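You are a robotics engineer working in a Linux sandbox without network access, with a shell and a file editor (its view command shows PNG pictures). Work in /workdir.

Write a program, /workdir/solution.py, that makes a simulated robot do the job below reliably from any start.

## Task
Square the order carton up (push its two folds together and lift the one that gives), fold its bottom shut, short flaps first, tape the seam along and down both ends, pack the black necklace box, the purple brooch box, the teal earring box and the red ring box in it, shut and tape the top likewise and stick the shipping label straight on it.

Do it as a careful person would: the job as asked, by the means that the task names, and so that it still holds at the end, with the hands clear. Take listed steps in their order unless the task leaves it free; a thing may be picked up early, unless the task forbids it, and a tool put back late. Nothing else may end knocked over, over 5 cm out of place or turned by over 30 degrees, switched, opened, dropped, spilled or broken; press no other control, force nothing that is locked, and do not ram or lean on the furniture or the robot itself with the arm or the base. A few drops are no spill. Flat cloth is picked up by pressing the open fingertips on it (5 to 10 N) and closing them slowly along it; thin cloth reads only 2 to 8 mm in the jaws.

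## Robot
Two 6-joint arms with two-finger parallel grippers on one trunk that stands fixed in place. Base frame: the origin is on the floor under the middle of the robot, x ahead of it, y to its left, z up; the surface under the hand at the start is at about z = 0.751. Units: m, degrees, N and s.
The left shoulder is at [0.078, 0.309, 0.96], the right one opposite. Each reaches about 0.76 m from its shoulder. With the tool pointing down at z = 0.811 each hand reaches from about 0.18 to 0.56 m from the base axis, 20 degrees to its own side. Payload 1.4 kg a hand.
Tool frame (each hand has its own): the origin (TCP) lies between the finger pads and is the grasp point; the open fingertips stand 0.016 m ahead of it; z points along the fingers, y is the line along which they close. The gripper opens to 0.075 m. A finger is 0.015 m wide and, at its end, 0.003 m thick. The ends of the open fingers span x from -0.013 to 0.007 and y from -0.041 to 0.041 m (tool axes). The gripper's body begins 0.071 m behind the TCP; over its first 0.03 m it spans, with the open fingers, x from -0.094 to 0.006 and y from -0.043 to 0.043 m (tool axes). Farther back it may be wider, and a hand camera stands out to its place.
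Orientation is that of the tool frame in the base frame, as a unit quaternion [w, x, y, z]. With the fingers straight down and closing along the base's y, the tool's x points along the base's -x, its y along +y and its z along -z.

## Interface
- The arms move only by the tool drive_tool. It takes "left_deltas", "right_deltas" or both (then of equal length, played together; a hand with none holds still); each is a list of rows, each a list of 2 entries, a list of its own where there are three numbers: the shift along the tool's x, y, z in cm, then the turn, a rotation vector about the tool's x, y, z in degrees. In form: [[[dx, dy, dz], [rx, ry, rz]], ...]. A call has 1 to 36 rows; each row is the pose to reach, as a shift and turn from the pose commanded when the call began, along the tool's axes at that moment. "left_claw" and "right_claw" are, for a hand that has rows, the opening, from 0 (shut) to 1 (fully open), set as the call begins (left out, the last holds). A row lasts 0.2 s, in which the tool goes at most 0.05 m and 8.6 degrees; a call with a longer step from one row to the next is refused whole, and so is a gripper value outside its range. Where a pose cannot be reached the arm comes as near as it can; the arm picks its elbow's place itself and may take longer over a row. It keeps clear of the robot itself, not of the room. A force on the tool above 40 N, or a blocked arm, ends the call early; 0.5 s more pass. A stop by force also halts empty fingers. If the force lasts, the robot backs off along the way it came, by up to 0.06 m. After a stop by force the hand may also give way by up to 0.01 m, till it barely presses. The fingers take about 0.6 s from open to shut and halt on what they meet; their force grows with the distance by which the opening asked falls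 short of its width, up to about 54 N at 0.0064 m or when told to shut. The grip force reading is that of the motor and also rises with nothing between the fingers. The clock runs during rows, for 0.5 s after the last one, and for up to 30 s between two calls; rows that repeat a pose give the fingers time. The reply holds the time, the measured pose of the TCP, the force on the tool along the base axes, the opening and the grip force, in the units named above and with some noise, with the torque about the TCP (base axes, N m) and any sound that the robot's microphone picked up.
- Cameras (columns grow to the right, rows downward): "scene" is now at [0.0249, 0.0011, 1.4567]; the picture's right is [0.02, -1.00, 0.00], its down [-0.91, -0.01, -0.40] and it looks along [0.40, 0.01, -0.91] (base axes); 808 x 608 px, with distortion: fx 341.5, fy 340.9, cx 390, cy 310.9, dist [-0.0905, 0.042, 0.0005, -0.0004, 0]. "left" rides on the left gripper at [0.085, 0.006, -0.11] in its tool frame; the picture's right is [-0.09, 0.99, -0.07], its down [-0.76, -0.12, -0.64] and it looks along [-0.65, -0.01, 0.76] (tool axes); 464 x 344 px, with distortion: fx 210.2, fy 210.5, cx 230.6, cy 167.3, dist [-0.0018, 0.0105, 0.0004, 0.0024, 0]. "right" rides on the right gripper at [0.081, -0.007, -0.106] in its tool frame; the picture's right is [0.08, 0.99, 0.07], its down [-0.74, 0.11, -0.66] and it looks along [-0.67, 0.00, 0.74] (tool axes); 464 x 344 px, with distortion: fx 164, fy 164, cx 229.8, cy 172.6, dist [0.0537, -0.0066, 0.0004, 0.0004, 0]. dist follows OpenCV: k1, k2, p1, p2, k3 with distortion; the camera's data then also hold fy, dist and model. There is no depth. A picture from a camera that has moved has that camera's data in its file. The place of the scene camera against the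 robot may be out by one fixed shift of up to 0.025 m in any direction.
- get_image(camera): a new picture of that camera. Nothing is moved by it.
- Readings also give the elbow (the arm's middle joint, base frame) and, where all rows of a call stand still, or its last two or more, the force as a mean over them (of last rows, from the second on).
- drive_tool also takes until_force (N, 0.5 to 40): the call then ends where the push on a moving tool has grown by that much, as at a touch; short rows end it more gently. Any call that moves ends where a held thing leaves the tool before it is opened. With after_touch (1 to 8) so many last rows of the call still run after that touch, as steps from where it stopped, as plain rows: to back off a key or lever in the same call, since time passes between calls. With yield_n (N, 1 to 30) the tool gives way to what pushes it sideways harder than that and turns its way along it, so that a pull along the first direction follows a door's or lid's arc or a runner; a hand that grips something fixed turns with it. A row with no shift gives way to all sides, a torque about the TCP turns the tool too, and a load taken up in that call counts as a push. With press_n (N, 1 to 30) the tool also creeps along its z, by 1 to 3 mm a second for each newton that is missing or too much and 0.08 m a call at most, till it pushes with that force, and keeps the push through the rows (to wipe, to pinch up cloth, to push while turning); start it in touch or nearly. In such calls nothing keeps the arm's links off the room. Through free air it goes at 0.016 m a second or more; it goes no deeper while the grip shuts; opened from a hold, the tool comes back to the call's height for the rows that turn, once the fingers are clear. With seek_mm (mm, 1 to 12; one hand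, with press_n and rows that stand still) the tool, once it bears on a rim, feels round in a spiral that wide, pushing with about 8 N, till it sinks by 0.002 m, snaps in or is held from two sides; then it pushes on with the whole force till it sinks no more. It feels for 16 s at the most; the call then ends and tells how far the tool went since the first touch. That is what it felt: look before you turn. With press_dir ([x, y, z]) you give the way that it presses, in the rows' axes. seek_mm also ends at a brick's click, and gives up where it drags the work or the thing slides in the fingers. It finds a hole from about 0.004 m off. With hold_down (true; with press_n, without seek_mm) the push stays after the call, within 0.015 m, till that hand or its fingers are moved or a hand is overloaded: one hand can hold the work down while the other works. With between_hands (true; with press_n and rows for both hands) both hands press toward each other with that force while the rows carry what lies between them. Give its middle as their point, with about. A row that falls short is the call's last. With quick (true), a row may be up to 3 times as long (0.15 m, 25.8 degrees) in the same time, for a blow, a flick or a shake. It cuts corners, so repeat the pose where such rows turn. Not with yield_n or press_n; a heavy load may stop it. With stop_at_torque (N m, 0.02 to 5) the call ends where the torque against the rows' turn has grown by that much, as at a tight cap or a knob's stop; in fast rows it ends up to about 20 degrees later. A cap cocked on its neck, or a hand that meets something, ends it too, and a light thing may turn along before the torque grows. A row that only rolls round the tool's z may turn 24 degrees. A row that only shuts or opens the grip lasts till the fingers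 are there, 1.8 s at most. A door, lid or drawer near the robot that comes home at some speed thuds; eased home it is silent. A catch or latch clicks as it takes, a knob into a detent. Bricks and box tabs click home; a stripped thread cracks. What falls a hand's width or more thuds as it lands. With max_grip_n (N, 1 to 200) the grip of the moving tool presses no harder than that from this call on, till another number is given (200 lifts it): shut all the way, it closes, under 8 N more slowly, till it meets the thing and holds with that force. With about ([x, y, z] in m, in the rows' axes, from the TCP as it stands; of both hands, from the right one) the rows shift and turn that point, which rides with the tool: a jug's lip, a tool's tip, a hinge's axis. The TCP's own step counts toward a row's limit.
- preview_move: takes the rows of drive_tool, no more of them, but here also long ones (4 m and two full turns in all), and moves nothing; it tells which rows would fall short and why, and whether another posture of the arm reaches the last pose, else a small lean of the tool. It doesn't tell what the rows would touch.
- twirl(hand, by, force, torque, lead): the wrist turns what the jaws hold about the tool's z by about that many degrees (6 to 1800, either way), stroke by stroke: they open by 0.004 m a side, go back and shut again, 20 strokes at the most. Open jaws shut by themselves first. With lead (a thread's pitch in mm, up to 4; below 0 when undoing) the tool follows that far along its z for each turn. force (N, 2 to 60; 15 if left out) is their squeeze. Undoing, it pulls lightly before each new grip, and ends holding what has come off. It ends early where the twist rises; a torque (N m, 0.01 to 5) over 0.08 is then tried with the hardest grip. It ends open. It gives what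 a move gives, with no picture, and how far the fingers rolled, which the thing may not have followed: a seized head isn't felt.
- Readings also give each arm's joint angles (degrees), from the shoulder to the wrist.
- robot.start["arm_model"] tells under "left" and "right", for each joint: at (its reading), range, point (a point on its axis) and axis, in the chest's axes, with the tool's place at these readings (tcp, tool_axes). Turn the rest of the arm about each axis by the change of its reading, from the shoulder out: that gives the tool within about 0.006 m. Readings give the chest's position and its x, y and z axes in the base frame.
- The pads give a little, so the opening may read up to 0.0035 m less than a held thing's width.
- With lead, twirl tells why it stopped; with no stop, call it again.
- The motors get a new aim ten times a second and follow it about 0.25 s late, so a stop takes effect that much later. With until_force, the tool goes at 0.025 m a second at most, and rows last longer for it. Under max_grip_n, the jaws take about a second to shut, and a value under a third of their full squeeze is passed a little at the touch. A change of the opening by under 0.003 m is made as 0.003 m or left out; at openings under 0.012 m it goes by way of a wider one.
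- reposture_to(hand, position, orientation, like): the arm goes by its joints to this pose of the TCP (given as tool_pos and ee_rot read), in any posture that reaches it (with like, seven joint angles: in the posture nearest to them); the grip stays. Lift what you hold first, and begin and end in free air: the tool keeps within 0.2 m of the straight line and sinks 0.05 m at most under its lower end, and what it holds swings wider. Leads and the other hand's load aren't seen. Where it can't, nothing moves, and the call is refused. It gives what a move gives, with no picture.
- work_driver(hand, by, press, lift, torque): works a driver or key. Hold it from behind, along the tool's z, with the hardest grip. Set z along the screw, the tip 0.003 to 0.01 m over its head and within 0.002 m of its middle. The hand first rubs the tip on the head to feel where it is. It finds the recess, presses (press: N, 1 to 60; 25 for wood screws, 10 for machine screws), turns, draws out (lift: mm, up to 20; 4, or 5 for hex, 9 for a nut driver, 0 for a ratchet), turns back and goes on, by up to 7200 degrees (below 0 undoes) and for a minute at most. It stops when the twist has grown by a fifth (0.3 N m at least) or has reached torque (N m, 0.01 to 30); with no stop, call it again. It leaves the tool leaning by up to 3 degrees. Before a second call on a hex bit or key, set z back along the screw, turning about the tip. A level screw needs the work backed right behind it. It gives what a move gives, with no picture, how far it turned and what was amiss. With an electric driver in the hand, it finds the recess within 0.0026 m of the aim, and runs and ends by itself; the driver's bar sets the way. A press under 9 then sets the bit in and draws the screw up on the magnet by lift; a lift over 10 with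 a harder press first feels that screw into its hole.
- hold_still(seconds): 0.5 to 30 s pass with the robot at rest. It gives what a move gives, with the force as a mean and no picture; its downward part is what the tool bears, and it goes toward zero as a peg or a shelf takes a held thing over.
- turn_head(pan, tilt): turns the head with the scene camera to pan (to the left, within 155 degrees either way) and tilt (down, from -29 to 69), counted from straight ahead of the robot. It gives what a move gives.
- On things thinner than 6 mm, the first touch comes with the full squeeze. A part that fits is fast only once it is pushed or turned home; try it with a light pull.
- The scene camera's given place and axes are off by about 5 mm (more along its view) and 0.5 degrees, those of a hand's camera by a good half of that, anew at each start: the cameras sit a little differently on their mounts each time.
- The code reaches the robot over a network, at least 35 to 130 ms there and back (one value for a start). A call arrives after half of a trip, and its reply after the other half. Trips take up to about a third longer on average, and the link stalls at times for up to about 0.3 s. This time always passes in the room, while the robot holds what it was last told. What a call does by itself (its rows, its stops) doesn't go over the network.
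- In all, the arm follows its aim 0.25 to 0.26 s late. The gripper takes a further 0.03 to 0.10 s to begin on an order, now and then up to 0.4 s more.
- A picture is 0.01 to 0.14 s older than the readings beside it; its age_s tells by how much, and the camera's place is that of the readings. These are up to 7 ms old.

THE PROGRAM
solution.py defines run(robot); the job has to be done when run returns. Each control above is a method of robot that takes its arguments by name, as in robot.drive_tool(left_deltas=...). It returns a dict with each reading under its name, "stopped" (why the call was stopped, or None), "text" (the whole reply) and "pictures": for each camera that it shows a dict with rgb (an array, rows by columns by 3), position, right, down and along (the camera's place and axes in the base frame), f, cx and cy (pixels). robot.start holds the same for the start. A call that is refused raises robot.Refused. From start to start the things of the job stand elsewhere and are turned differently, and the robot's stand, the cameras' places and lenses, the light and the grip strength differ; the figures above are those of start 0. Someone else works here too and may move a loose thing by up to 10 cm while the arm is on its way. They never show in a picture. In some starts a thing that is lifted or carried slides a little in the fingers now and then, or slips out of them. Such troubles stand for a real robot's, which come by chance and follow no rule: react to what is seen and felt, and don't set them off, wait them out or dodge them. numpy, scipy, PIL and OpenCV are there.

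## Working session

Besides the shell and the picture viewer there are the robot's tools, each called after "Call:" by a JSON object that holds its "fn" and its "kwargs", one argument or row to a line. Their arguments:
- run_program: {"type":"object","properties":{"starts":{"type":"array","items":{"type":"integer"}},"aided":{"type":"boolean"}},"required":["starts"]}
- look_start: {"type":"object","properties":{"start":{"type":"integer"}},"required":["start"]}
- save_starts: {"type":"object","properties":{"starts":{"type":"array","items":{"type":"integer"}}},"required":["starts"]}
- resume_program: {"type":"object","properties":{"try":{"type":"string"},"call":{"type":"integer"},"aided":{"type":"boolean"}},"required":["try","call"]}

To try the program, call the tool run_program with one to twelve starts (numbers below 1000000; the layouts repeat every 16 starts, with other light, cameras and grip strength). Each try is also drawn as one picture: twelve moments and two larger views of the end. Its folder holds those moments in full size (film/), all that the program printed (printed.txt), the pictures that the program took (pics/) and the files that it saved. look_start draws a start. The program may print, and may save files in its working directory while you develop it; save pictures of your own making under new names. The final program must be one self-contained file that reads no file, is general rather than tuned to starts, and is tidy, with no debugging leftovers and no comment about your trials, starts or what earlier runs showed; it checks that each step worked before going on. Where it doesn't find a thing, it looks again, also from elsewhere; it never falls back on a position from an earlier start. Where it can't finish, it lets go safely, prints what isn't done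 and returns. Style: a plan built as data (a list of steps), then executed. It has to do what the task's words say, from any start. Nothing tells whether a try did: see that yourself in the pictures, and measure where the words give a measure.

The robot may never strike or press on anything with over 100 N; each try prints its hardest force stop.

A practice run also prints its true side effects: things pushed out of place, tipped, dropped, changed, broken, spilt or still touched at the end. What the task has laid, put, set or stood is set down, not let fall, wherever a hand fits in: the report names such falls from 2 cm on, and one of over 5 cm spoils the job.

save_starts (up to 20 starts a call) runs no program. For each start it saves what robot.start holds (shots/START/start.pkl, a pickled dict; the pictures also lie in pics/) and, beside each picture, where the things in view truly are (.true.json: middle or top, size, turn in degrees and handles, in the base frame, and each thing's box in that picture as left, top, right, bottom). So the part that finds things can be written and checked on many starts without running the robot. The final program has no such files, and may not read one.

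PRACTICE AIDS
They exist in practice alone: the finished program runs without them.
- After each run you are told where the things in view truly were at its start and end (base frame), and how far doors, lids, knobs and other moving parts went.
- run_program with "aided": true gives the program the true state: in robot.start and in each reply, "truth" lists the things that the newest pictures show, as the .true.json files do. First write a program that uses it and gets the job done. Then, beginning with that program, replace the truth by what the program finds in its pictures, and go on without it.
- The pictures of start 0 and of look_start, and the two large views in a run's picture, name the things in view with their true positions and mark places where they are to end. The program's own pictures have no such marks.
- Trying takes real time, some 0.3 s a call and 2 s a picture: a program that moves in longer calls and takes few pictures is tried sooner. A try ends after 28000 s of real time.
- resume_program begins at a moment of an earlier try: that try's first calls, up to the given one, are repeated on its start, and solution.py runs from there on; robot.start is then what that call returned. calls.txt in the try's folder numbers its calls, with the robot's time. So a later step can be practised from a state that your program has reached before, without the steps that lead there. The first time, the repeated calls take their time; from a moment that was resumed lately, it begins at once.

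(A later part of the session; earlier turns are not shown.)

```bash
cd /workdir && cat dev/kin.py dev/rig.py
```

```text
import math
from collections import namedtuple
from itertools import pairwise

import cv2
import numpy as np
from scipy.optimize import least_squares
from scipy.sparse import csr_matrix
from scipy.spatial.distance import cdist
from scipy.spatial.transform import Rotation as Rot

X, Y, Z = np.eye(3)
HANDS = ("left", "right")
FULL_GAP = 0.075
TIP = np.array([0.0, 0.0, 0.015])


def cross(a, b):
    return np.array([a[1] * b[2] - a[2] * b[1], a[2] * b[0] - a[0] * b[2], a[0] * b[1] - a[1] * b[0]])


def unit(v):
    v = np.asarray(v, float)
    return v / np.linalg.norm(v)


def turn(axis, deg):
    """Rotation matrix about an axis."""
    x, y, z = unit(axis)
    k = np.array([[0, -z, y], [z, 0, -x], [-y, x, 0]])
    a = math.radians(deg)
    return np.eye(3) + math.sin(a) * k + (1 - math.cos(a)) * k @ k


def frame(z, x=None, y=None):
    """Tool axes (as columns) from the fingers' direction and one more axis."""
    z = unit(z)
    if x is None:
        x = cross(y, z)
    x = unit(np.asarray(x, float) - np.dot(x, z) * z)
    return np.column_stack([x, cross(z, x), z])


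def from_quat(q):
    return Rot.from_quat([q[1], q[2], q[3], q[0]]).as_matrix()


def to_quat(R):
    x, y, z, w = Rot.from_matrix(R).as_quat()
    return [float(w), float(x), float(y), float(z)]


def rotvec(R):
    return np.degrees(Rot.from_matrix(R).as_rotvec())


def from_rotvec(v):
    return Rot.from_rotvec(np.radians(v)).as_matrix()


class Kinematics:
    """Closed-form model of one arm. Joints: yaw, shoulder, elbow, pitch, swing, roll."""

    UPPER, FORE, BEND = 0.264, math.hypot(0.245, 0.06), math.degrees(math.atan2(0.06, 0.245))
    OUT, WRIST, TOOL = 0.02, 0.074, np.array([0.044, 0.0, 0.1663])
    R0 = np.array([[0.0, 0, 1], [0, 1, 0], [-1, 0, 0]])
    LOW = np.array([-148.0, -88, 2, -88, -88, -118])
    HIGH = np.array([148.0, 118, 175, 88, 88, 118])
    MASS = np.array([0.0, 1.2, 0.85, 0.45, 0.35, 0.55])

    def __init__(self, hand):
        self.side = 1 if hand == "left" else -1
        self.base = np.array([0.06, 0.3 * self.side, 0.96])

    def from_reading(self, j):
        s = self.side
        return np.array([-s * j[0], j[1], j[3], j[4], s * (j[5] - 90), -s * j[6]])

    def links(self, q):
        """Shoulder, elbow, pitch joint, wrist centre, TCP and the tool's axes."""
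        A = turn(Z, q[0])
        shoulder = self.base + A[:, 0] * self.OUT
        elbow = shoulder + A @ turn(Y, q[1])[:, 2] * self.UPPER
        pitch = elbow + A @ turn(Y, q[1] + q[2] - self.BEND)[:, 2] * self.FORE
        B = A @ turn(Y, q[1] + q[2] - 90 + q[3])
        wrist = pitch + B[:, 0] * self.WRIST
        R = B @ turn(Z, q[4]) @ turn(X, q[5]) @ self.R0
        return shoulder, elbow, pitch, wrist, wrist + R @ self.TOOL, R

    def pose(self, q):
        return self.links(q)[4:]

    def joints(self, p, R):
        """Joint angles for a pose. Where the arm is too short, the elbow's is under BEND."""
        w = p - R @ self.TOOL - self.base
        yaw = math.atan2(w[1], w[0])
        c, s = math.cos(yaw), math.sin(yaw)
        M = np.array([[c, s, 0], [-s, c, 0], [0, 0, 1]]) @ R @ self.R0.T
        swing = math.asin(max(-1, min(1, M[1, 0])))
        phi = math.atan2(-M[2, 0], M[0, 0])
        roll = math.atan2(-M[1, 2], M[1, 1])
        r = math.hypot(w[0], w[1]) - self.OUT - self.WRIST * math.cos(phi)
        h = w[2] + self.WRIST * math.sin(phi)
        k = (r * r + h * h - self.UPPER ** 2 - self.FORE ** 2) / (2 * self.UPPER * self.FORE)
        e = math.acos(max(k, -1)) if k < 1 else 2 * (1 - k)
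        shoulder = math.atan2(r, h) - math.atan2(self.FORE * math.sin(e), self.UPPER + self.FORE * k)
        q = np.degrees([yaw, shoulder, e, phi, swing, roll])
        q[2] += self.BEND
        q[3] = (q[3] - q[1] - q[2] + 270) % 360 - 180
        return q

    def margin(self, p, R, zero=0.0):
        """Degrees that the tightest joint has to spare; below zero the pose is out of reach."""
        q = self.joints(p, R)
        return float(min((q - zero - self.LOW).min(), (self.HIGH - q + zero).min(), (q[2] - self.BEND) / 2 - 4))

    def axes(self, q):
        """A point on each joint's axis, and its direction."""
        shoulder, elbow, pitch, wrist, _, R = self.links(q)
        across = turn(Z, q[0])[:, 1]
        return (np.array([self.base, shoulder, elbow, pitch, wrist, wrist]),
                np.array([Z, across, across, across, cross(wrist - pitch, across) / self.WRIST, R[:, 2]]))

    def jacobian(self, q, point):
        """Motion (m, rad) of a point on the tool per radian of each joint."""
        origins, axes = self.axes(q)
        return np.vstack([np.cross(axes, point - origins).T, axes.T])

    def weight(self, q):
        """Rough torque of the arm's own weight about each joint."""
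        origins, axes = self.axes(q)
        middles = np.vstack([origins[:1], (origins[1:4] + origins[2:5]) / 2, origins[5] + np.outer([0.03, 0.08], axes[5])])
        carried = np.cumsum(self.MASS[::-1])[::-1, None]
        moment = np.cumsum((self.MASS[:, None] * middles)[::-1], 0)[::-1] - carried * origins
        return 9.81 * (axes[:, 1] * moment[:, 0] - axes[:, 0] * moment[:, 1])


class Trouble(Exception):
    """A step cannot go on."""


def check(fine, otherwise):
    if not fine:
        raise Trouble(otherwise)


def blend(a, b, s):
    return a[0] + s * (b[0] - a[0]), from_rotvec(s * rotvec(b[1] @ a[1].T)) @ a[1]


def apart(a, b):
    return np.linalg.norm(a[0] - b[0]), math.degrees(math.acos(min(1, (np.sum(a[1] * b[1]) - 1) / 2)))


class Arm:
    """One arm: its readings, what they mean in the room, and what to command to get somewhere.

    The joints have zero errors, sag and play (so the tool is not where it is read), and they
    stick (so the reading trails the command). Both are taken out here.
    """

    USUAL = np.array([0.0, 10, 95, 75, 0, 0])
    SAG = np.array([0.0, 0.045, 0.04, 0.5, 0.45, 0.0])
    PLAY = np.array([0.14, 0.03, 0.03, 0.03, 0.05, 0.05])
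    STICK = np.array([0.24, 0.2, 0.21, 0.33, 0.36, 0.42])
    STICK_PER_NM = np.array([0.03, 0.066, 0.07, 0.15, 0.25, 0.2])
    GIVE = np.degrees(1 / np.array([80.0, 80, 80, 10, 10, 10]))

    def __init__(self, hand, start):
        self.hand = hand
        self.kin = Kinematics(hand)
        self.zero, self.shift = np.zeros(6), np.zeros(3)
        self.stick = np.ones(6)
        self.way = np.zeros(6)
        self.push, self.at = np.zeros(3), TIP
        self.weight, self.weight_at = 0.0, TIP
        self.read(start)
        model = start.get("arm_model")
        self.want = self.kin.from_reading(model[hand]["at"]) if model else self.q
        self.sent = self.kin.pose(self.want)
        self.claw = self.gap / FULL_GAP

    def read(self, reply):
        h = self.hand
        self.q = self.kin.from_reading(reply[h + "_joint angles"])
        self.force = np.array(reply.get(h + "_mean force", reply[h + "_wrist_force"]), float)
        self.gap = reply[h + "_finger_gap"]

    def set_errors(self, zero, shift):
        """The joints' zero errors, and by how much the tool is misplaced in the usual posture."""
        self.zero = zero
        self.shift = shift + self.kin.pose(self.USUAL)[0] - self.kin.pose(self.USUAL + zero)[0]

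    def true_pose(self, q, way):
        p, R = self.kin.pose(q + self.zero + self.SAG * self.kin.weight(q) - self.PLAY * way)
        return p + self.shift, R

    @property
    def pose(self):
        """Where the tool is."""
        return self.true_pose(self.bent, self.way)

    @property
    def bent(self):
        return self.q - self.SAG * self.strain(self.q, self.push)

    def strain(self, q, push):
        """Joint torques that bear the load and make the point `at` of the tool exert a force."""
        return self.levers(q, self.at) @ push + self.levers(q, self.weight_at)[:, 2] * self.weight

    def levers(self, q, point):
        p, R = self.kin.pose(q + self.zero)
        return self.kin.jacobian(q + self.zero, p + R @ point)[:3].T

    @property
    def felt(self):
        """The force that the point `at` exerts, judged by how far the joints give."""
        lag = self.lag(self.q)
        torque = (self.kin.joints(*self.sent) - self.q - 0.7 * self.way * lag) / self.GIVE - self.strain(self.q, np.zeros(3))
        trust = self.GIVE / lag
        return np.linalg.lstsq(self.levers(self.q, self.at) * trust[:, None], torque * trust, rcond=None)[0]

    @property
    def aim(self):
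        """Where the tool was told to be."""
        return self.true_pose(self.want, 0)

    def joints(self, pose):
        """The reading at which the tool truly has this pose."""
        q = self.kin.joints(pose[0] - self.shift, pose[1])
        if q[2] < self.kin.BEND:
            raise Trouble(f"the {self.hand} arm is too short for a move")
        return q - self.zero - self.SAG * self.kin.weight(q)

    def margin(self, pose):
        return self.kin.margin(pose[0] - self.shift, pose[1], self.zero)

    def lag(self, q):
        return self.stick * (self.STICK + self.STICK_PER_NM * np.abs(self.kin.weight(q) - self.strain(q, self.push)))

    def ahead(self, q, push):
        """The joint angles to command so that the soft joints come to q while the tool pushes."""
        return q + (self.GIVE + self.SAG) * self.strain(q, push)

    def commands(self, path, pushes=None):
        """Poses to command so that the readings follow a path of joint angles while the tool pushes."""
        poses = []
        for q, self.push in zip(path, pushes or [self.push] * len(path)):
            self.way = np.clip(self.way + (q - self.want) / 0.08, -1, 1)
            self.want = q
            lead = self.ahead(q, self.push) + self.way * (self.lag(q) + self.PLAY)
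            within = np.clip(lead, self.kin.LOW + 0.3, self.kin.HIGH - 0.3)
            if np.abs(within - lead).max() > 4:
                raise Trouble(f"a joint of the {self.hand} arm would pass its end")
            poses.append(self.kin.pose(within))
        return poses


class Rig:
    """Moves of both arms, given as true poses in the base frame."""

    def __init__(self, robot):
        self.robot = robot
        self.arm = {h: Arm(h, robot.start) for h in HANDS}
        self.mount = {c: np.zeros(6) for c in ("scene",) + HANDS}
        self.reply = robot.start
        self.seat = {h: self.camera_seat(h, robot.start) for h in HANDS if h in robot.start.get("pictures", ())}

    @staticmethod
    def camera_seat(hand, start):
        """The tool's pose in the axes of its camera."""
        view, axes = View(start["pictures"][hand]), Rot.from_quat(np.roll(start[hand + "_ee_rot"], -1)).as_matrix()
        return (start[hand + "_tool_pos"] - view.p) @ view.R, view.R.T @ axes

    def take(self, reply):
        self.reply = reply
        for arm in self.arm.values():
            arm.read(reply)
        return reply

    def send(self, poses, claws, **options):
        """One call of drive_tool. Returns why it was stopped, or None."""
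        for h, path in poses.items():
            p0, R0 = self.arm[h].sent
            options[h + "_deltas"] = [[(100 * R0.T @ (p - p0)).tolist(), rotvec(R0.T @ R).tolist()] for p, R in path]
            if h in claws:
                options[h + "_claw"] = self.arm[h].claw = float(np.clip(claws[h], 0, 1))
            if any(d > 0.049 or a > 8.5 for d, a in map(apart, [(p0, R0)] + path, path)):
                options["quick"] = True
        reply = self.take(self.robot.drive_tool(**options))
        for h, path in poses.items():
            self.arm[h].sent = path[-1]
        after_call(self, options, reply)
        stopped = reply["stopped"] or ("out of reach" in reply["text"] and "out of reach") or None
        if stopped:
            for h in poses:
                self.regain(h)
        return stopped

    def regain(self, hand):
        """After a stop the commanded pose is unknown: command the present one afresh."""
        arm = self.arm[hand]
        arm.want, arm.way, arm.push = arm.q, np.zeros(6), np.zeros(3)
        arm.sent = arm.kin.pose(arm.q)
        try:
            self.take(self.robot.reposture_to(hand=hand, position=arm.sent[0].tolist(), orientation=to_quat(arm.sent[1]),
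                                              like=list(self.reply[hand + "_joint angles"])))
            after_call(self, {hand + "_deltas": 0}, self.reply)
        except self.robot.Refused as e:
            log("regain refused", e)

    def play(self, paths, claws=None, push=None, **options):
        """Follow lists of joint angles, one per row."""
        n = max(len(path) for path in paths.values())
        before = {h: (self.arm[h].want, self.arm[h].way, self.arm[h].push) for h in paths}
        try:
            poses = {h: self.arm[h].commands(list(path) + [path[-1]] * (n - len(path)), (push or {}).get(h)) for h, path in paths.items()}
        except Trouble:
            for h, state in before.items():
                self.arm[h].want, self.arm[h].way, self.arm[h].push = state
            raise
        for i in range(0, n, 36):
            stopped = self.send({h: path[i:i + 36] for h, path in poses.items()}, {} if i else claws or {}, **options)
            if stopped:
                return stopped
        return None

    def line(self, goals, step=0.025, claws=None, rest=0, spin=7.5, push=None, **options):
        """Straight moves through lists of poses; the hands pass their k-th poses together.

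        push gives the force that a hand exerts at each pose, or at the last one.
        """
        goals = {h: g if isinstance(g, list) else [g] for h, g in goals.items()}
        legs = max(len(g) for g in goals.values())
        goals = {h: [self.arm[h].aim] + g + g[-1:] * (legs - len(g)) for h, g in goals.items()}
        rows = [max(1, *(math.ceil(max(d / step, a / spin) - 0.05) for d, a in (apart(*g[k:k + 2]) for g in goals.values())))
                for k in range(legs)]
        marks = [(k, (i + 1) / n) for k, n in enumerate(rows) for i in range(n)] + [(legs - 1, 1.0)] * rest
        paths = {h: [self.arm[h].joints(blend(g[k], g[k + 1], s)) for k, s in marks] for h, g in goals.items()}
        pushes = {}
        for h, force in (push or {}).items():
            if isinstance(force, list):
                force = [self.arm[h].push] + force
                pushes[h] = [force[k] + s * (force[k + 1] - force[k]) for k, s in marks]
            else:
                pushes[h] = list(np.linspace(self.arm[h].push, force, len(marks) + 1)[1:])
        return self.play(paths, claws, pushes, **options)

    def swing(self, goals, claws=None, step=0.05, spin=16):
        """Moves through free air that are straight in the joints; goals are poses or joint angles."""
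        goals = {h: g if isinstance(g, list) else [g] for h, g in goals.items()}
        paths = {h: [self.arm[h].want] for h in goals}
        for k in range(max(len(g) for g in goals.values())):
            to = {h: g[min(k, len(g) - 1)] for h, g in goals.items()}
            to = {h: self.arm[h].joints(g) if isinstance(g, tuple) else g for h, g in to.items()}
            n = 1
            for h in goals:
                poses = [self.arm[h].kin.pose(q) for q in np.linspace(paths[h][-1], to[h], 7)]
                n = max(n, *(math.ceil(6 * max(d / step, a / spin)) for d, a in map(apart, poses, poses[1:])))
            for h in goals:
                paths[h] += list(np.linspace(paths[h][-1], to[h], n + 1)[1:])
        return self.play({h: path[1:] for h, path in paths.items()}, claws)

    def settle(self, *hands, within=0.0012, tries=2):
        """In free air, take out what sticking joints have left of the last move."""
        for _ in range(tries):
            poses = {}
            for h in hands:
                arm = self.arm[h]
                miss = arm.want + arm.PLAY * arm.way - arm.q
                if np.linalg.norm(arm.kin.pose(arm.q + miss)[0] - arm.kin.pose(arm.q)[0]) > within:
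                    lag, lead = arm.lag(arm.q), arm.kin.joints(*arm.sent) - arm.q
                    moving = np.abs(miss) > 0.08
                    way = np.sign(miss)
                    lead = np.where(moving, miss + np.where(lead * way > 0.6 * lag, lead, 0.85 * way * lag), lead)
                    poses[h] = [arm.kin.pose(np.clip(arm.q + np.clip(lead, -2.5, 2.5), arm.kin.LOW + 0.3, arm.kin.HIGH - 0.3))]
            if not poses or self.send(poses, {}):
                return

    def grip(self, claws, rows=1, **options):
        return self.send({h: [self.arm[h].sent] * rows for h in claws}, claws, **options)

    def look(self, camera):
        """A picture, with the camera's place put right."""
        reply = self.robot.get_image(camera=camera)
        view = View(reply["pictures"][camera])
        view.camera = camera
        if camera in HANDS:
            arm, (p, R) = self.arm[camera], self.seat[camera]
            arm.q = arm.kin.joints(view.p + view.R @ p, view.R @ R)
            view.reading = arm.q, arm.bent, arm.way
        self.correct(view)
        after_look(self, view, reply)
        return view

    def correct(self, view):
        p, R = view.given
        slip = self.mount[view.camera]
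        p, R = p + R @ slip[:3], R @ from_rotvec(slip[3:])
        if view.camera in HANDS:
            arm, (q, bent, way) = self.arm[view.camera], view.reading
            (p0, R0), (p1, R1) = arm.kin.pose(q), arm.true_pose(bent, way)
            p, R = p1 + R1 @ R0.T @ (p - p0), R1 @ R0.T @ R
            view.tool = p1, R1
        view.p, view.R = p, R
```

```bash
cd /workdir && cat dev/room.py dev/job.py
```

```text
# ---------------------------------------------------------------- shapes and clearances


def block(centre, axes, size):
    """A box as one row of numbers: middle, axes, half sizes."""
    return np.r_[centre, np.ravel(axes), np.asarray(size) / 2]


def distances(points, blocks):
    """Distance of each point from the nearest block; below zero inside one."""
    axes = blocks[:, 3:12].reshape(-1, 3, 3)
    over = np.abs(points @ axes - np.einsum("ni,nij->nj", blocks[:, :3], axes)[:, None]) - blocks[:, None, 12:]
    outside = np.maximum(over, 0)
    return (np.sqrt(np.einsum("nmi,nmi->nm", outside, outside)) + np.minimum(over.max(2), 0)).min(0)


def skin(sections, spacing=0.011):
    """Points on a body given by its sections (z, x from, x to, y from, y to)."""
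    points = []
    for a, b in zip(sections, sections[1:]):
        for z, x0, x1, y0, y1 in np.linspace(a, b, math.ceil(np.abs(np.subtract(a, b)).max() / spacing) + 1):
            xs, ys = (np.linspace(lo, hi, math.ceil((hi - lo) / spacing) + 1) for lo, hi in ((x0, x1), (y0, y1)))
            points += [(x, y, z) for x in xs for y in ys if x in (x0, x1) or y in (y0, y1)]
    return np.unique(np.round(points, 5), axis=0)


FINGER = skin([(0.015, -0.008, 0.007, 0, 0.003), (0, -0.02, 0.007, 0, 0.006), (-0.02, -0.04, 0.007, 0, 0.012),
               (-0.038, -0.06, 0.007, 0, 0.021), (-0.052, -0.095, 0.007, 0, 0.03)])
PALM = skin([(-0.057, -0.095, 0.007, -0.045, 0.045), (-0.085, -0.095, 0.007, -0.045, 0.045)], 0.016)
KNOBS = np.array([(-0.044, 0, z, 0.031) for z in (-0.1, -0.125, -0.15, -0.175)]
                 + [(x, 0, -0.122, 0.012) for x in (0, 0.02, 0.04, 0.06)] + [(0.095, 0, -0.123, 0.021)])


def hand_balls(pose, gap):
    """The gripper and its camera as balls (x, y, z, radius)."""
    finger = FINGER + [0, gap / 2, 0]
    points = np.vstack([finger, finger * [1, -1, 1], PALM])
    balls = np.vstack([np.c_[points, np.zeros(len(points))], KNOBS])
    balls[:, :3] = balls[:, :3] @ pose[1].T + pose[0]
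    return balls


def link_balls(kin, q):
    """Upper arm, forearm and wrist as balls."""
    shoulder, elbow, pitch, wrist, _, _ = kin.links(q)
    across = turn(Z, q[0])[:, 1]
    corner = elbow + 0.06 * turn(across, kin.BEND - 90) @ unit(pitch - elbow)
    motor = wrist + 0.063 * cross(wrist - pitch, across) / kin.WRIST
    return np.vstack([np.linspace(np.r_[a, ra], np.r_[b, rb], n) for a, ra, b, rb, n in (
        ((shoulder + elbow) / 2, 0.04, elbow, 0.05, 4), (corner, 0.045, pitch, 0.04, 8), (pitch, 0.042, motor, 0.032, 3),
        (wrist, 0.032, motor, 0.032, 3), (motor, 0.032, motor + (pitch - wrist) * 0.6, 0.036, 2))])


def filled(blocks, spacing=0.025):
    """Points all over some blocks."""
    points = []
    for b in blocks:
        grid = np.meshgrid(*(np.linspace(-h, h, math.ceil(2 * h / spacing) + 1) if h > 0.002 else [0] for h in b[12:]))
        points.append(b[:3] + np.reshape(grid, (3, -1)).T @ b[3:12].reshape(3, 3).T)
    return np.vstack(points)


def tune(cost, usual, spread, rounds=7, batch=30):
    """The values near the usual ones for which a cost is least, and that cost."""
    usual, spread = np.array(usual, float), np.array(spread, float)
    dice = np.random.default_rng(0)
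    tried = [(cost(usual), np.zeros(len(usual)))]
    width = np.full(len(usual), 1.2)
    for k in range(rounds if tried[0][0] > 0.02 else 0):
        for _ in range(batch if k else 2 * batch):
            x = tried[dice.integers(min(len(tried), 4)) if k else 0][1] + width * dice.standard_normal(len(usual))
            if k == 0 or 0.1 * x @ x < tried[3][0]:
                tried.append((cost(usual + x * spread) + 0.1 * x @ x, x))
        tried.sort(key=lambda t: t[0])
        width = 0.4 * width + 0.4 * np.std([x for _, x in tried[:6]], 0)
    total, x = tried[0]
    return usual + x * spread, total - 0.1 * x @ x


class Room:
    """What stands around, and moves that keep clear of it."""

    def __init__(self, rig, level):
        self.rig, self.level = rig, level
        self.things = {"table": [block([0.9, 0, level - 0.1], np.eye(3), [1.6, 3, 0.2])],
                       "robot": [block([0.035, 0, 0.85], np.eye(3), [0.23, 0.85, 0.086]),
                                 block([-0.04, 0, 1.2], np.eye(3), [0.08, 0.08, 0.62]),
                                 block([0.02, 0, 1.46], np.eye(3), [0.14, 0.16, 0.12])]}
        self.load = {h: np.zeros((0, 3)) for h in HANDS}

    def blocks(self, skip=()):
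        return np.vstack([b for name, b in self.things.items() if name not in skip])

    def carry(self, hand, name):
        """From now on a thing rides with a hand."""
        p, R = self.rig.arm[hand].pose
        self.load[hand] = (filled(self.things.pop(name)) - p) @ R

    def drop(self, hand):
        self.load[hand] = np.zeros((0, 3))

    def balls(self, hand, q, gap=None):
        arm = self.rig.arm[hand]
        p, R = pose = arm.true_pose(q, 0)
        load = self.load[hand] @ R.T + p
        return np.vstack([link_balls(arm.kin, q + arm.zero) + np.r_[arm.shift, 0], np.c_[load, np.zeros(len(load))],
                          hand_balls(pose, arm.gap if gap is None else gap)])

    @staticmethod
    def between(a, b):
        """Clearance between two arms, beyond what the robot itself insists on."""
        a, b = (s[(s[:, 3] > 0) | (np.arange(len(s)) % 3 == 0)] for s in (a, b))
        ra, rb = (s[:, 3] + 0.03 * (s[:, 3] >= 0.04) for s in (a, b))
        return (cdist(a[:, :3], b[:, :3]) - ra[:, None] - rb).min() - 0.012

    def other(self, hand):
        hand = HANDS[1 - HANDS.index(hand)]
        return self.balls(hand, self.rig.arm[hand].want)

    def squeeze(self, poses, gap, blocks, want=0.02, snug=None):
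        """How awkward some hands' poses are: 0 with room and reach to spare, about 4 with none.

        The whole arm should keep `want` from the blocks; `snug` ones may be near the fingertips.
        """
        cost, shapes = 0.0, []
        for hand, pose in poses.items():
            arm = self.rig.arm[hand]
            spare = arm.margin(pose)
            cost += 4 * max(0, 1 - spare / 12) ** 2
            if spare <= 0:
                cost += 8
                continue
            balls = self.balls(hand, arm.joints(pose), gap[hand] if isinstance(gap, dict) else gap)
            shapes.append(balls)
            cost += 4 * max(0, 1 - (distances(balls[:, :3], blocks) - balls[:, 3]).min() / want) ** 2
            if snug is not None:
                behind = np.clip(np.abs((balls[:, :3] - pose[0]) @ pose[1][:, 2] - TIP[2]) / 4 - 0.007, -0.005, 0.012)
                cost += 4 * max(0, (behind + balls[:, 3] - distances(balls[:, :3], snug)).max() / 0.012) ** 2
        if len(shapes) == 2:
            cost += 4 * max(0, 1 - self.between(*shapes) / 0.025) ** 2
        return cost

    def route(self, hand, goal, gap):
        """Joint angles to pass on a clear way to the goal."""
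        arm, blocks, other = self.rig.arm[hand], self.blocks(), self.other(hand)

        def clearance(q):
            balls = self.balls(hand, q, gap)
            return min((distances(balls[:, :3], blocks) - balls[:, 3]).min(), self.between(balls, other))

        def length(a, b):
            return np.linalg.norm((a - b) * [0.008, 0.008, 0.007, 0.0045, 0.0035, 0.0025])

        ends = [(q, clearance(q) - 0.003) for q in (arm.want, goal)]

        def clear(a, b):
            n = 2 + int(length(a, b) / 0.025)
            for s in sorted(np.arange(1, n + 1), key=lambda i: -(i & -i) - n * (i == n)):
                q = a + (b - a) * s / n
                if clearance(q) < min(0.03, *(c + 0.1 * length(q, e) for e, c in ends)):
                    return False
            return True

        if clear(arm.want, goal):
            return [goal]
        dice = np.random.default_rng(0)
        trees = [[arm.want]], [[goal]]
        found = []
        for k in range(1500):
            q = arm.want + dice.random() * (goal - arm.want) + [0, -8, -4, 0, 0, 0]
            q = np.clip(q + dice.standard_normal(6) * min(12 + k / 8, 35), arm.kin.LOW + 5, arm.kin.HIGH - 5)
            links = []
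            for tree in trees:
                near = min(tree, key=lambda chain: length(chain[-1], q) + 0.05 * len(chain))
                for stop in (q, near[-1] + (q - near[-1]) * min(0.5, 0.08 / length(q, near[-1]))):
                    if stop[2] > 20 and clear(near[-1], stop):
                        tree.append(near + [stop])
                        links += [tree[-1]] if stop is q else []
                        break
            if len(links) == 2:
                found.append(links[0] + links[1][-2::-1])
                if len(found) == 5:
                    break
        if not found:
            raise Trouble(f"the {hand} arm finds no clear way")
        return min(found, key=lambda chain: sum(map(length, chain, chain[1:])))[1:]

    def go(self, hand, goal, claw=None):
        """Through free air to a pose or to joint angles."""
        arm = self.rig.arm[hand]
        goal = arm.joints(goal) if isinstance(goal, tuple) else np.array(goal, float)
        gap = max(arm.gap, FULL_GAP * (claw or 0))
        for _ in range(2):
            step = 0.035 if len(self.load[hand]) else 0.05
            if not self.rig.swing({hand: self.route(hand, goal, gap)}, {} if claw is None else {hand: claw}, step):
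                return
        raise Trouble(f"the {hand} arm was stopped on its way")


# ---------------------------------------------------------------- the things of the job

LENGTH, WIDTH, DEPTH, FLAP, CARD = 0.21, 0.145, 0.095, 0.073, 0.003
LABEL, FEEDER = (0.114, 0.076, 0.0), (0.118, 0.12, 0.075)
BOXES = {"black necklace box": (0.125, 0.042, 0.028), "purple brooch box": (0.085, 0.054, 0.032),
         "teal earring box": (0.07, 0.05, 0.03), "red ring box": (0.048, 0.048, 0.04)}


class Block:
    """A box, the label or its feeder."""

    def __init__(self, p, R, size):
        self.p, self.R, self.size = np.array(p, float), R, np.array(size)

    def blocks(self):
        return np.array([block(self.p, self.R, self.size)])


class Carton:
    """The carton's place and shape.

    Its x runs along the long walls and its z toward the end being worked on (end 0).
    Sides 0 and 2 are the long ones. Flap angles count inward from straight on.
    """

    def __init__(self, p, R, skew=90.0, flaps=0.0):
        self.p, self.R, self.skew = np.array(p, float), R, skew
        self.flaps = np.zeros((2, 4)) + flaps

    def moved(self, x, y, yaw):
        return Carton([x, y, self.p[2]], turn(Z, yaw - bearing(self.R[:, 0])) @ self.R, self.skew, self.flaps)

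    def folded(self, *angles):
        return Carton(self.p, self.R, self.skew, [angles, self.flaps[1]])

    def sheared(self, skew):
        """With the walls at another angle, side 0 staying where it is."""
        new = Carton(self.p, self.R, skew, self.flaps)
        return Carton(self.p + self.corners()[0] - new.corners()[0], self.R, skew, self.flaps)

    def corners(self):
        """The middles of the four creases between the walls; 0 and 2 are the two folds."""
        u, d = self.R[:, 0] * LENGTH / 2, self.R @ turn(Z, self.skew)[:, 0] * WIDTH / 2
        return self.p + np.array([-u - d, u - d, u + d, d - u])

    def side(self, i):
        """The middle of a wall's inner face, the way it runs and the way out."""
        corners = self.corners()
        a, b = corners[i % 4], corners[(i + 1) % 4]
        along = unit(b - a)
        return (a + b) / 2, along, cross(along, self.R[:, 2])

    def hinge(self, i, end=0):
        middle, _, out = self.side(i)
        return middle + out * CARD / 2 + self.R[:, 2] * (1 - 2 * end) * (DEPTH / 2 - 0.0035 * (i % 2))

    def flap(self, i, end=0, angle=None):
        """The way from a flap's hinge to its free edge, and the way its outer face looks."""
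        a = math.radians(self.flaps[end, i] if angle is None else angle)
        up, out = self.R[:, 2] * (1 - 2 * end), self.side(i)[2]
        return up * math.cos(a) - out * math.sin(a), up * math.sin(a) + out * math.cos(a)

    def blocks(self):
        """Four walls, the four flaps of end 0, the four of end 1."""
        walls, flaps = [], [[], []]
        for i in range(4):
            middle, along, out = self.side(i)
            span = (LENGTH, WIDTH)[i % 2]
            walls.append(block(middle + out * CARD / 2, np.c_[along, self.R[:, 2], out], [span, DEPTH - 0.007 * (i % 2), CARD]))
            for end in (0, 1):
                run, face = self.flap(i, end)
                flaps[end].append(block(self.hinge(i, end) + run * FLAP / 2, np.c_[along, run, face], [span - 0.005, FLAP, CARD]))
        return np.array(walls + flaps[0] + flaps[1])


class Gun:
    """The tape gun. Its origin is the middle of the roll; x runs from the handle to the nose, z to the hub."""

    ROLLER, TEETH, HANDLE = np.array([0.1025, -0.0585, 0]), np.array([0.093, -0.033, 0]), np.array([-0.125, -0.025, 0])
    HUB, GROOVE = np.array([0, 0, 0.025]), 0.035

    def __init__(self, p, R):
        self.p, self.R = p, R

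    def at(self, local):
        return self.p + local @ self.R.T

    def blocks(self):
        return np.array([block(self.at(self.HANDLE), self.R, [0.135, 0.024, 0.04]),
                         block(self.at([0.072, -0.035, 0]), self.R @ turn(Z, -38), [0.1, 0.034, 0.058])]
                        + [block(self.p, self.R @ turn(Z, a), [0.105, 0.052, 0.058]) for a in (0, 45, 90, 135)])


# ---------------------------------------------------------------- the job's state and common moves

DOWN = frame(-Z, x=-X)
LEVEL = np.array([1.0, 1.0, 0.0])
NONE = np.zeros(3)
PARK = {"left": np.array([25.0, 0, 95, 70, 0, 0]), "right": np.array([-45.0, 0, 95, 70, 0, 0])}
WORK_YAW = -46.0


def bearing(v):
    return math.degrees(math.atan2(v[1], v[0]))


def other_hand(hand):
    return HANDS[1 - HANDS.index(hand)]


def raised(pose, by):
    return pose[0] + by * Z, pose[1]


def backed(pose, by):
    return pose[0] - by * pose[1][:, 2], pose[1]


def leaning(way, pitch):
    """Axes of a hand that points down and, by some degrees, along a level direction."""
    return turn(cross(way, Z), pitch) @ frame(-Z, x=-way)


def touch(point, toward, R, gap=0.0):
    """The pose in which the fingertips' foremost corner in a direction lies at a point."""
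    n = np.tanh(8 * toward @ R)
    return point - R @ [0.0075 * n[0] - 0.0005, (gap / 2 + 0.003) * n[1], TIP[2]], R


class Job:
    """The robot, what it knows of the room, and the moves that all steps share."""

    def __init__(self, robot):
        self.rig = Rig(robot)
        self.arm = self.rig.arm
        self.room = self.carton = self.gun = self.gun_home = None
        self.boxes, self.tries = {}, 0

    def move(self, goals, **options):
        """Straight moves, given as poses by hand or as a list of such."""
        if isinstance(goals, list):
            goals = {h: [g[h] for g in goals] for h in goals[0]}
        push = {h: self.arm[h].push for h in goals}
        stopped = self.rig.line(goals, **options)
        if stopped and "left the tool" in stopped and not any(len(self.room.load[h]) for h in goals):
            push.update(options.get("push", {}))
            goals, push = ({h: v[-1] if isinstance(v, list) else v for h, v in by_hand.items()} for by_hand in (goals, push))
            stopped = self.rig.line(goals, **{**options, "push": push})
        check(not stopped, f"a move was stopped ({stopped})")

    def go(self, hand, goal, gap=None):
        self.room.go(hand, goal, None if gap is None else gap / FULL_GAP)

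    def jaws(self, hands, gap, **options):
        self.rig.grip({h: gap / FULL_GAP for h in ([hands] if isinstance(hands, str) else hands)}, **options)

    def bear(self, **forces):
        """Change what the hands push with, where they are."""
        self.move({h: self.arm[h].aim for h in forces}, rest=2, push=forces)

    def park(self, *hands):
        for hand in hands or HANDS:
            if np.abs(self.arm[hand].want - PARK[hand]).max() > 3:
                self.go(hand, PARK[hand])

    def heard(self, sound):
        return sound in self.rig.reply["text"].partition("heard")[2].partition("\n")[0]

    def expect(self, carton):
        self.carton = carton
        self.room.things["carton"] = carton.blocks()
        return carton

    def note(self, name, thing):
        self.boxes[name] = thing
        self.room.things[name] = thing.blocks()
        return thing

    def crowding(self, thing, name="carton"):
        """How near a thing would come to the others: 0 with room to spare, 4 in touch."""
        return 4 * max(0, 1 - distances(filled(thing.blocks(), 0.05), self.room.blocks([name, "table"])).min() / 0.03) ** 2
```

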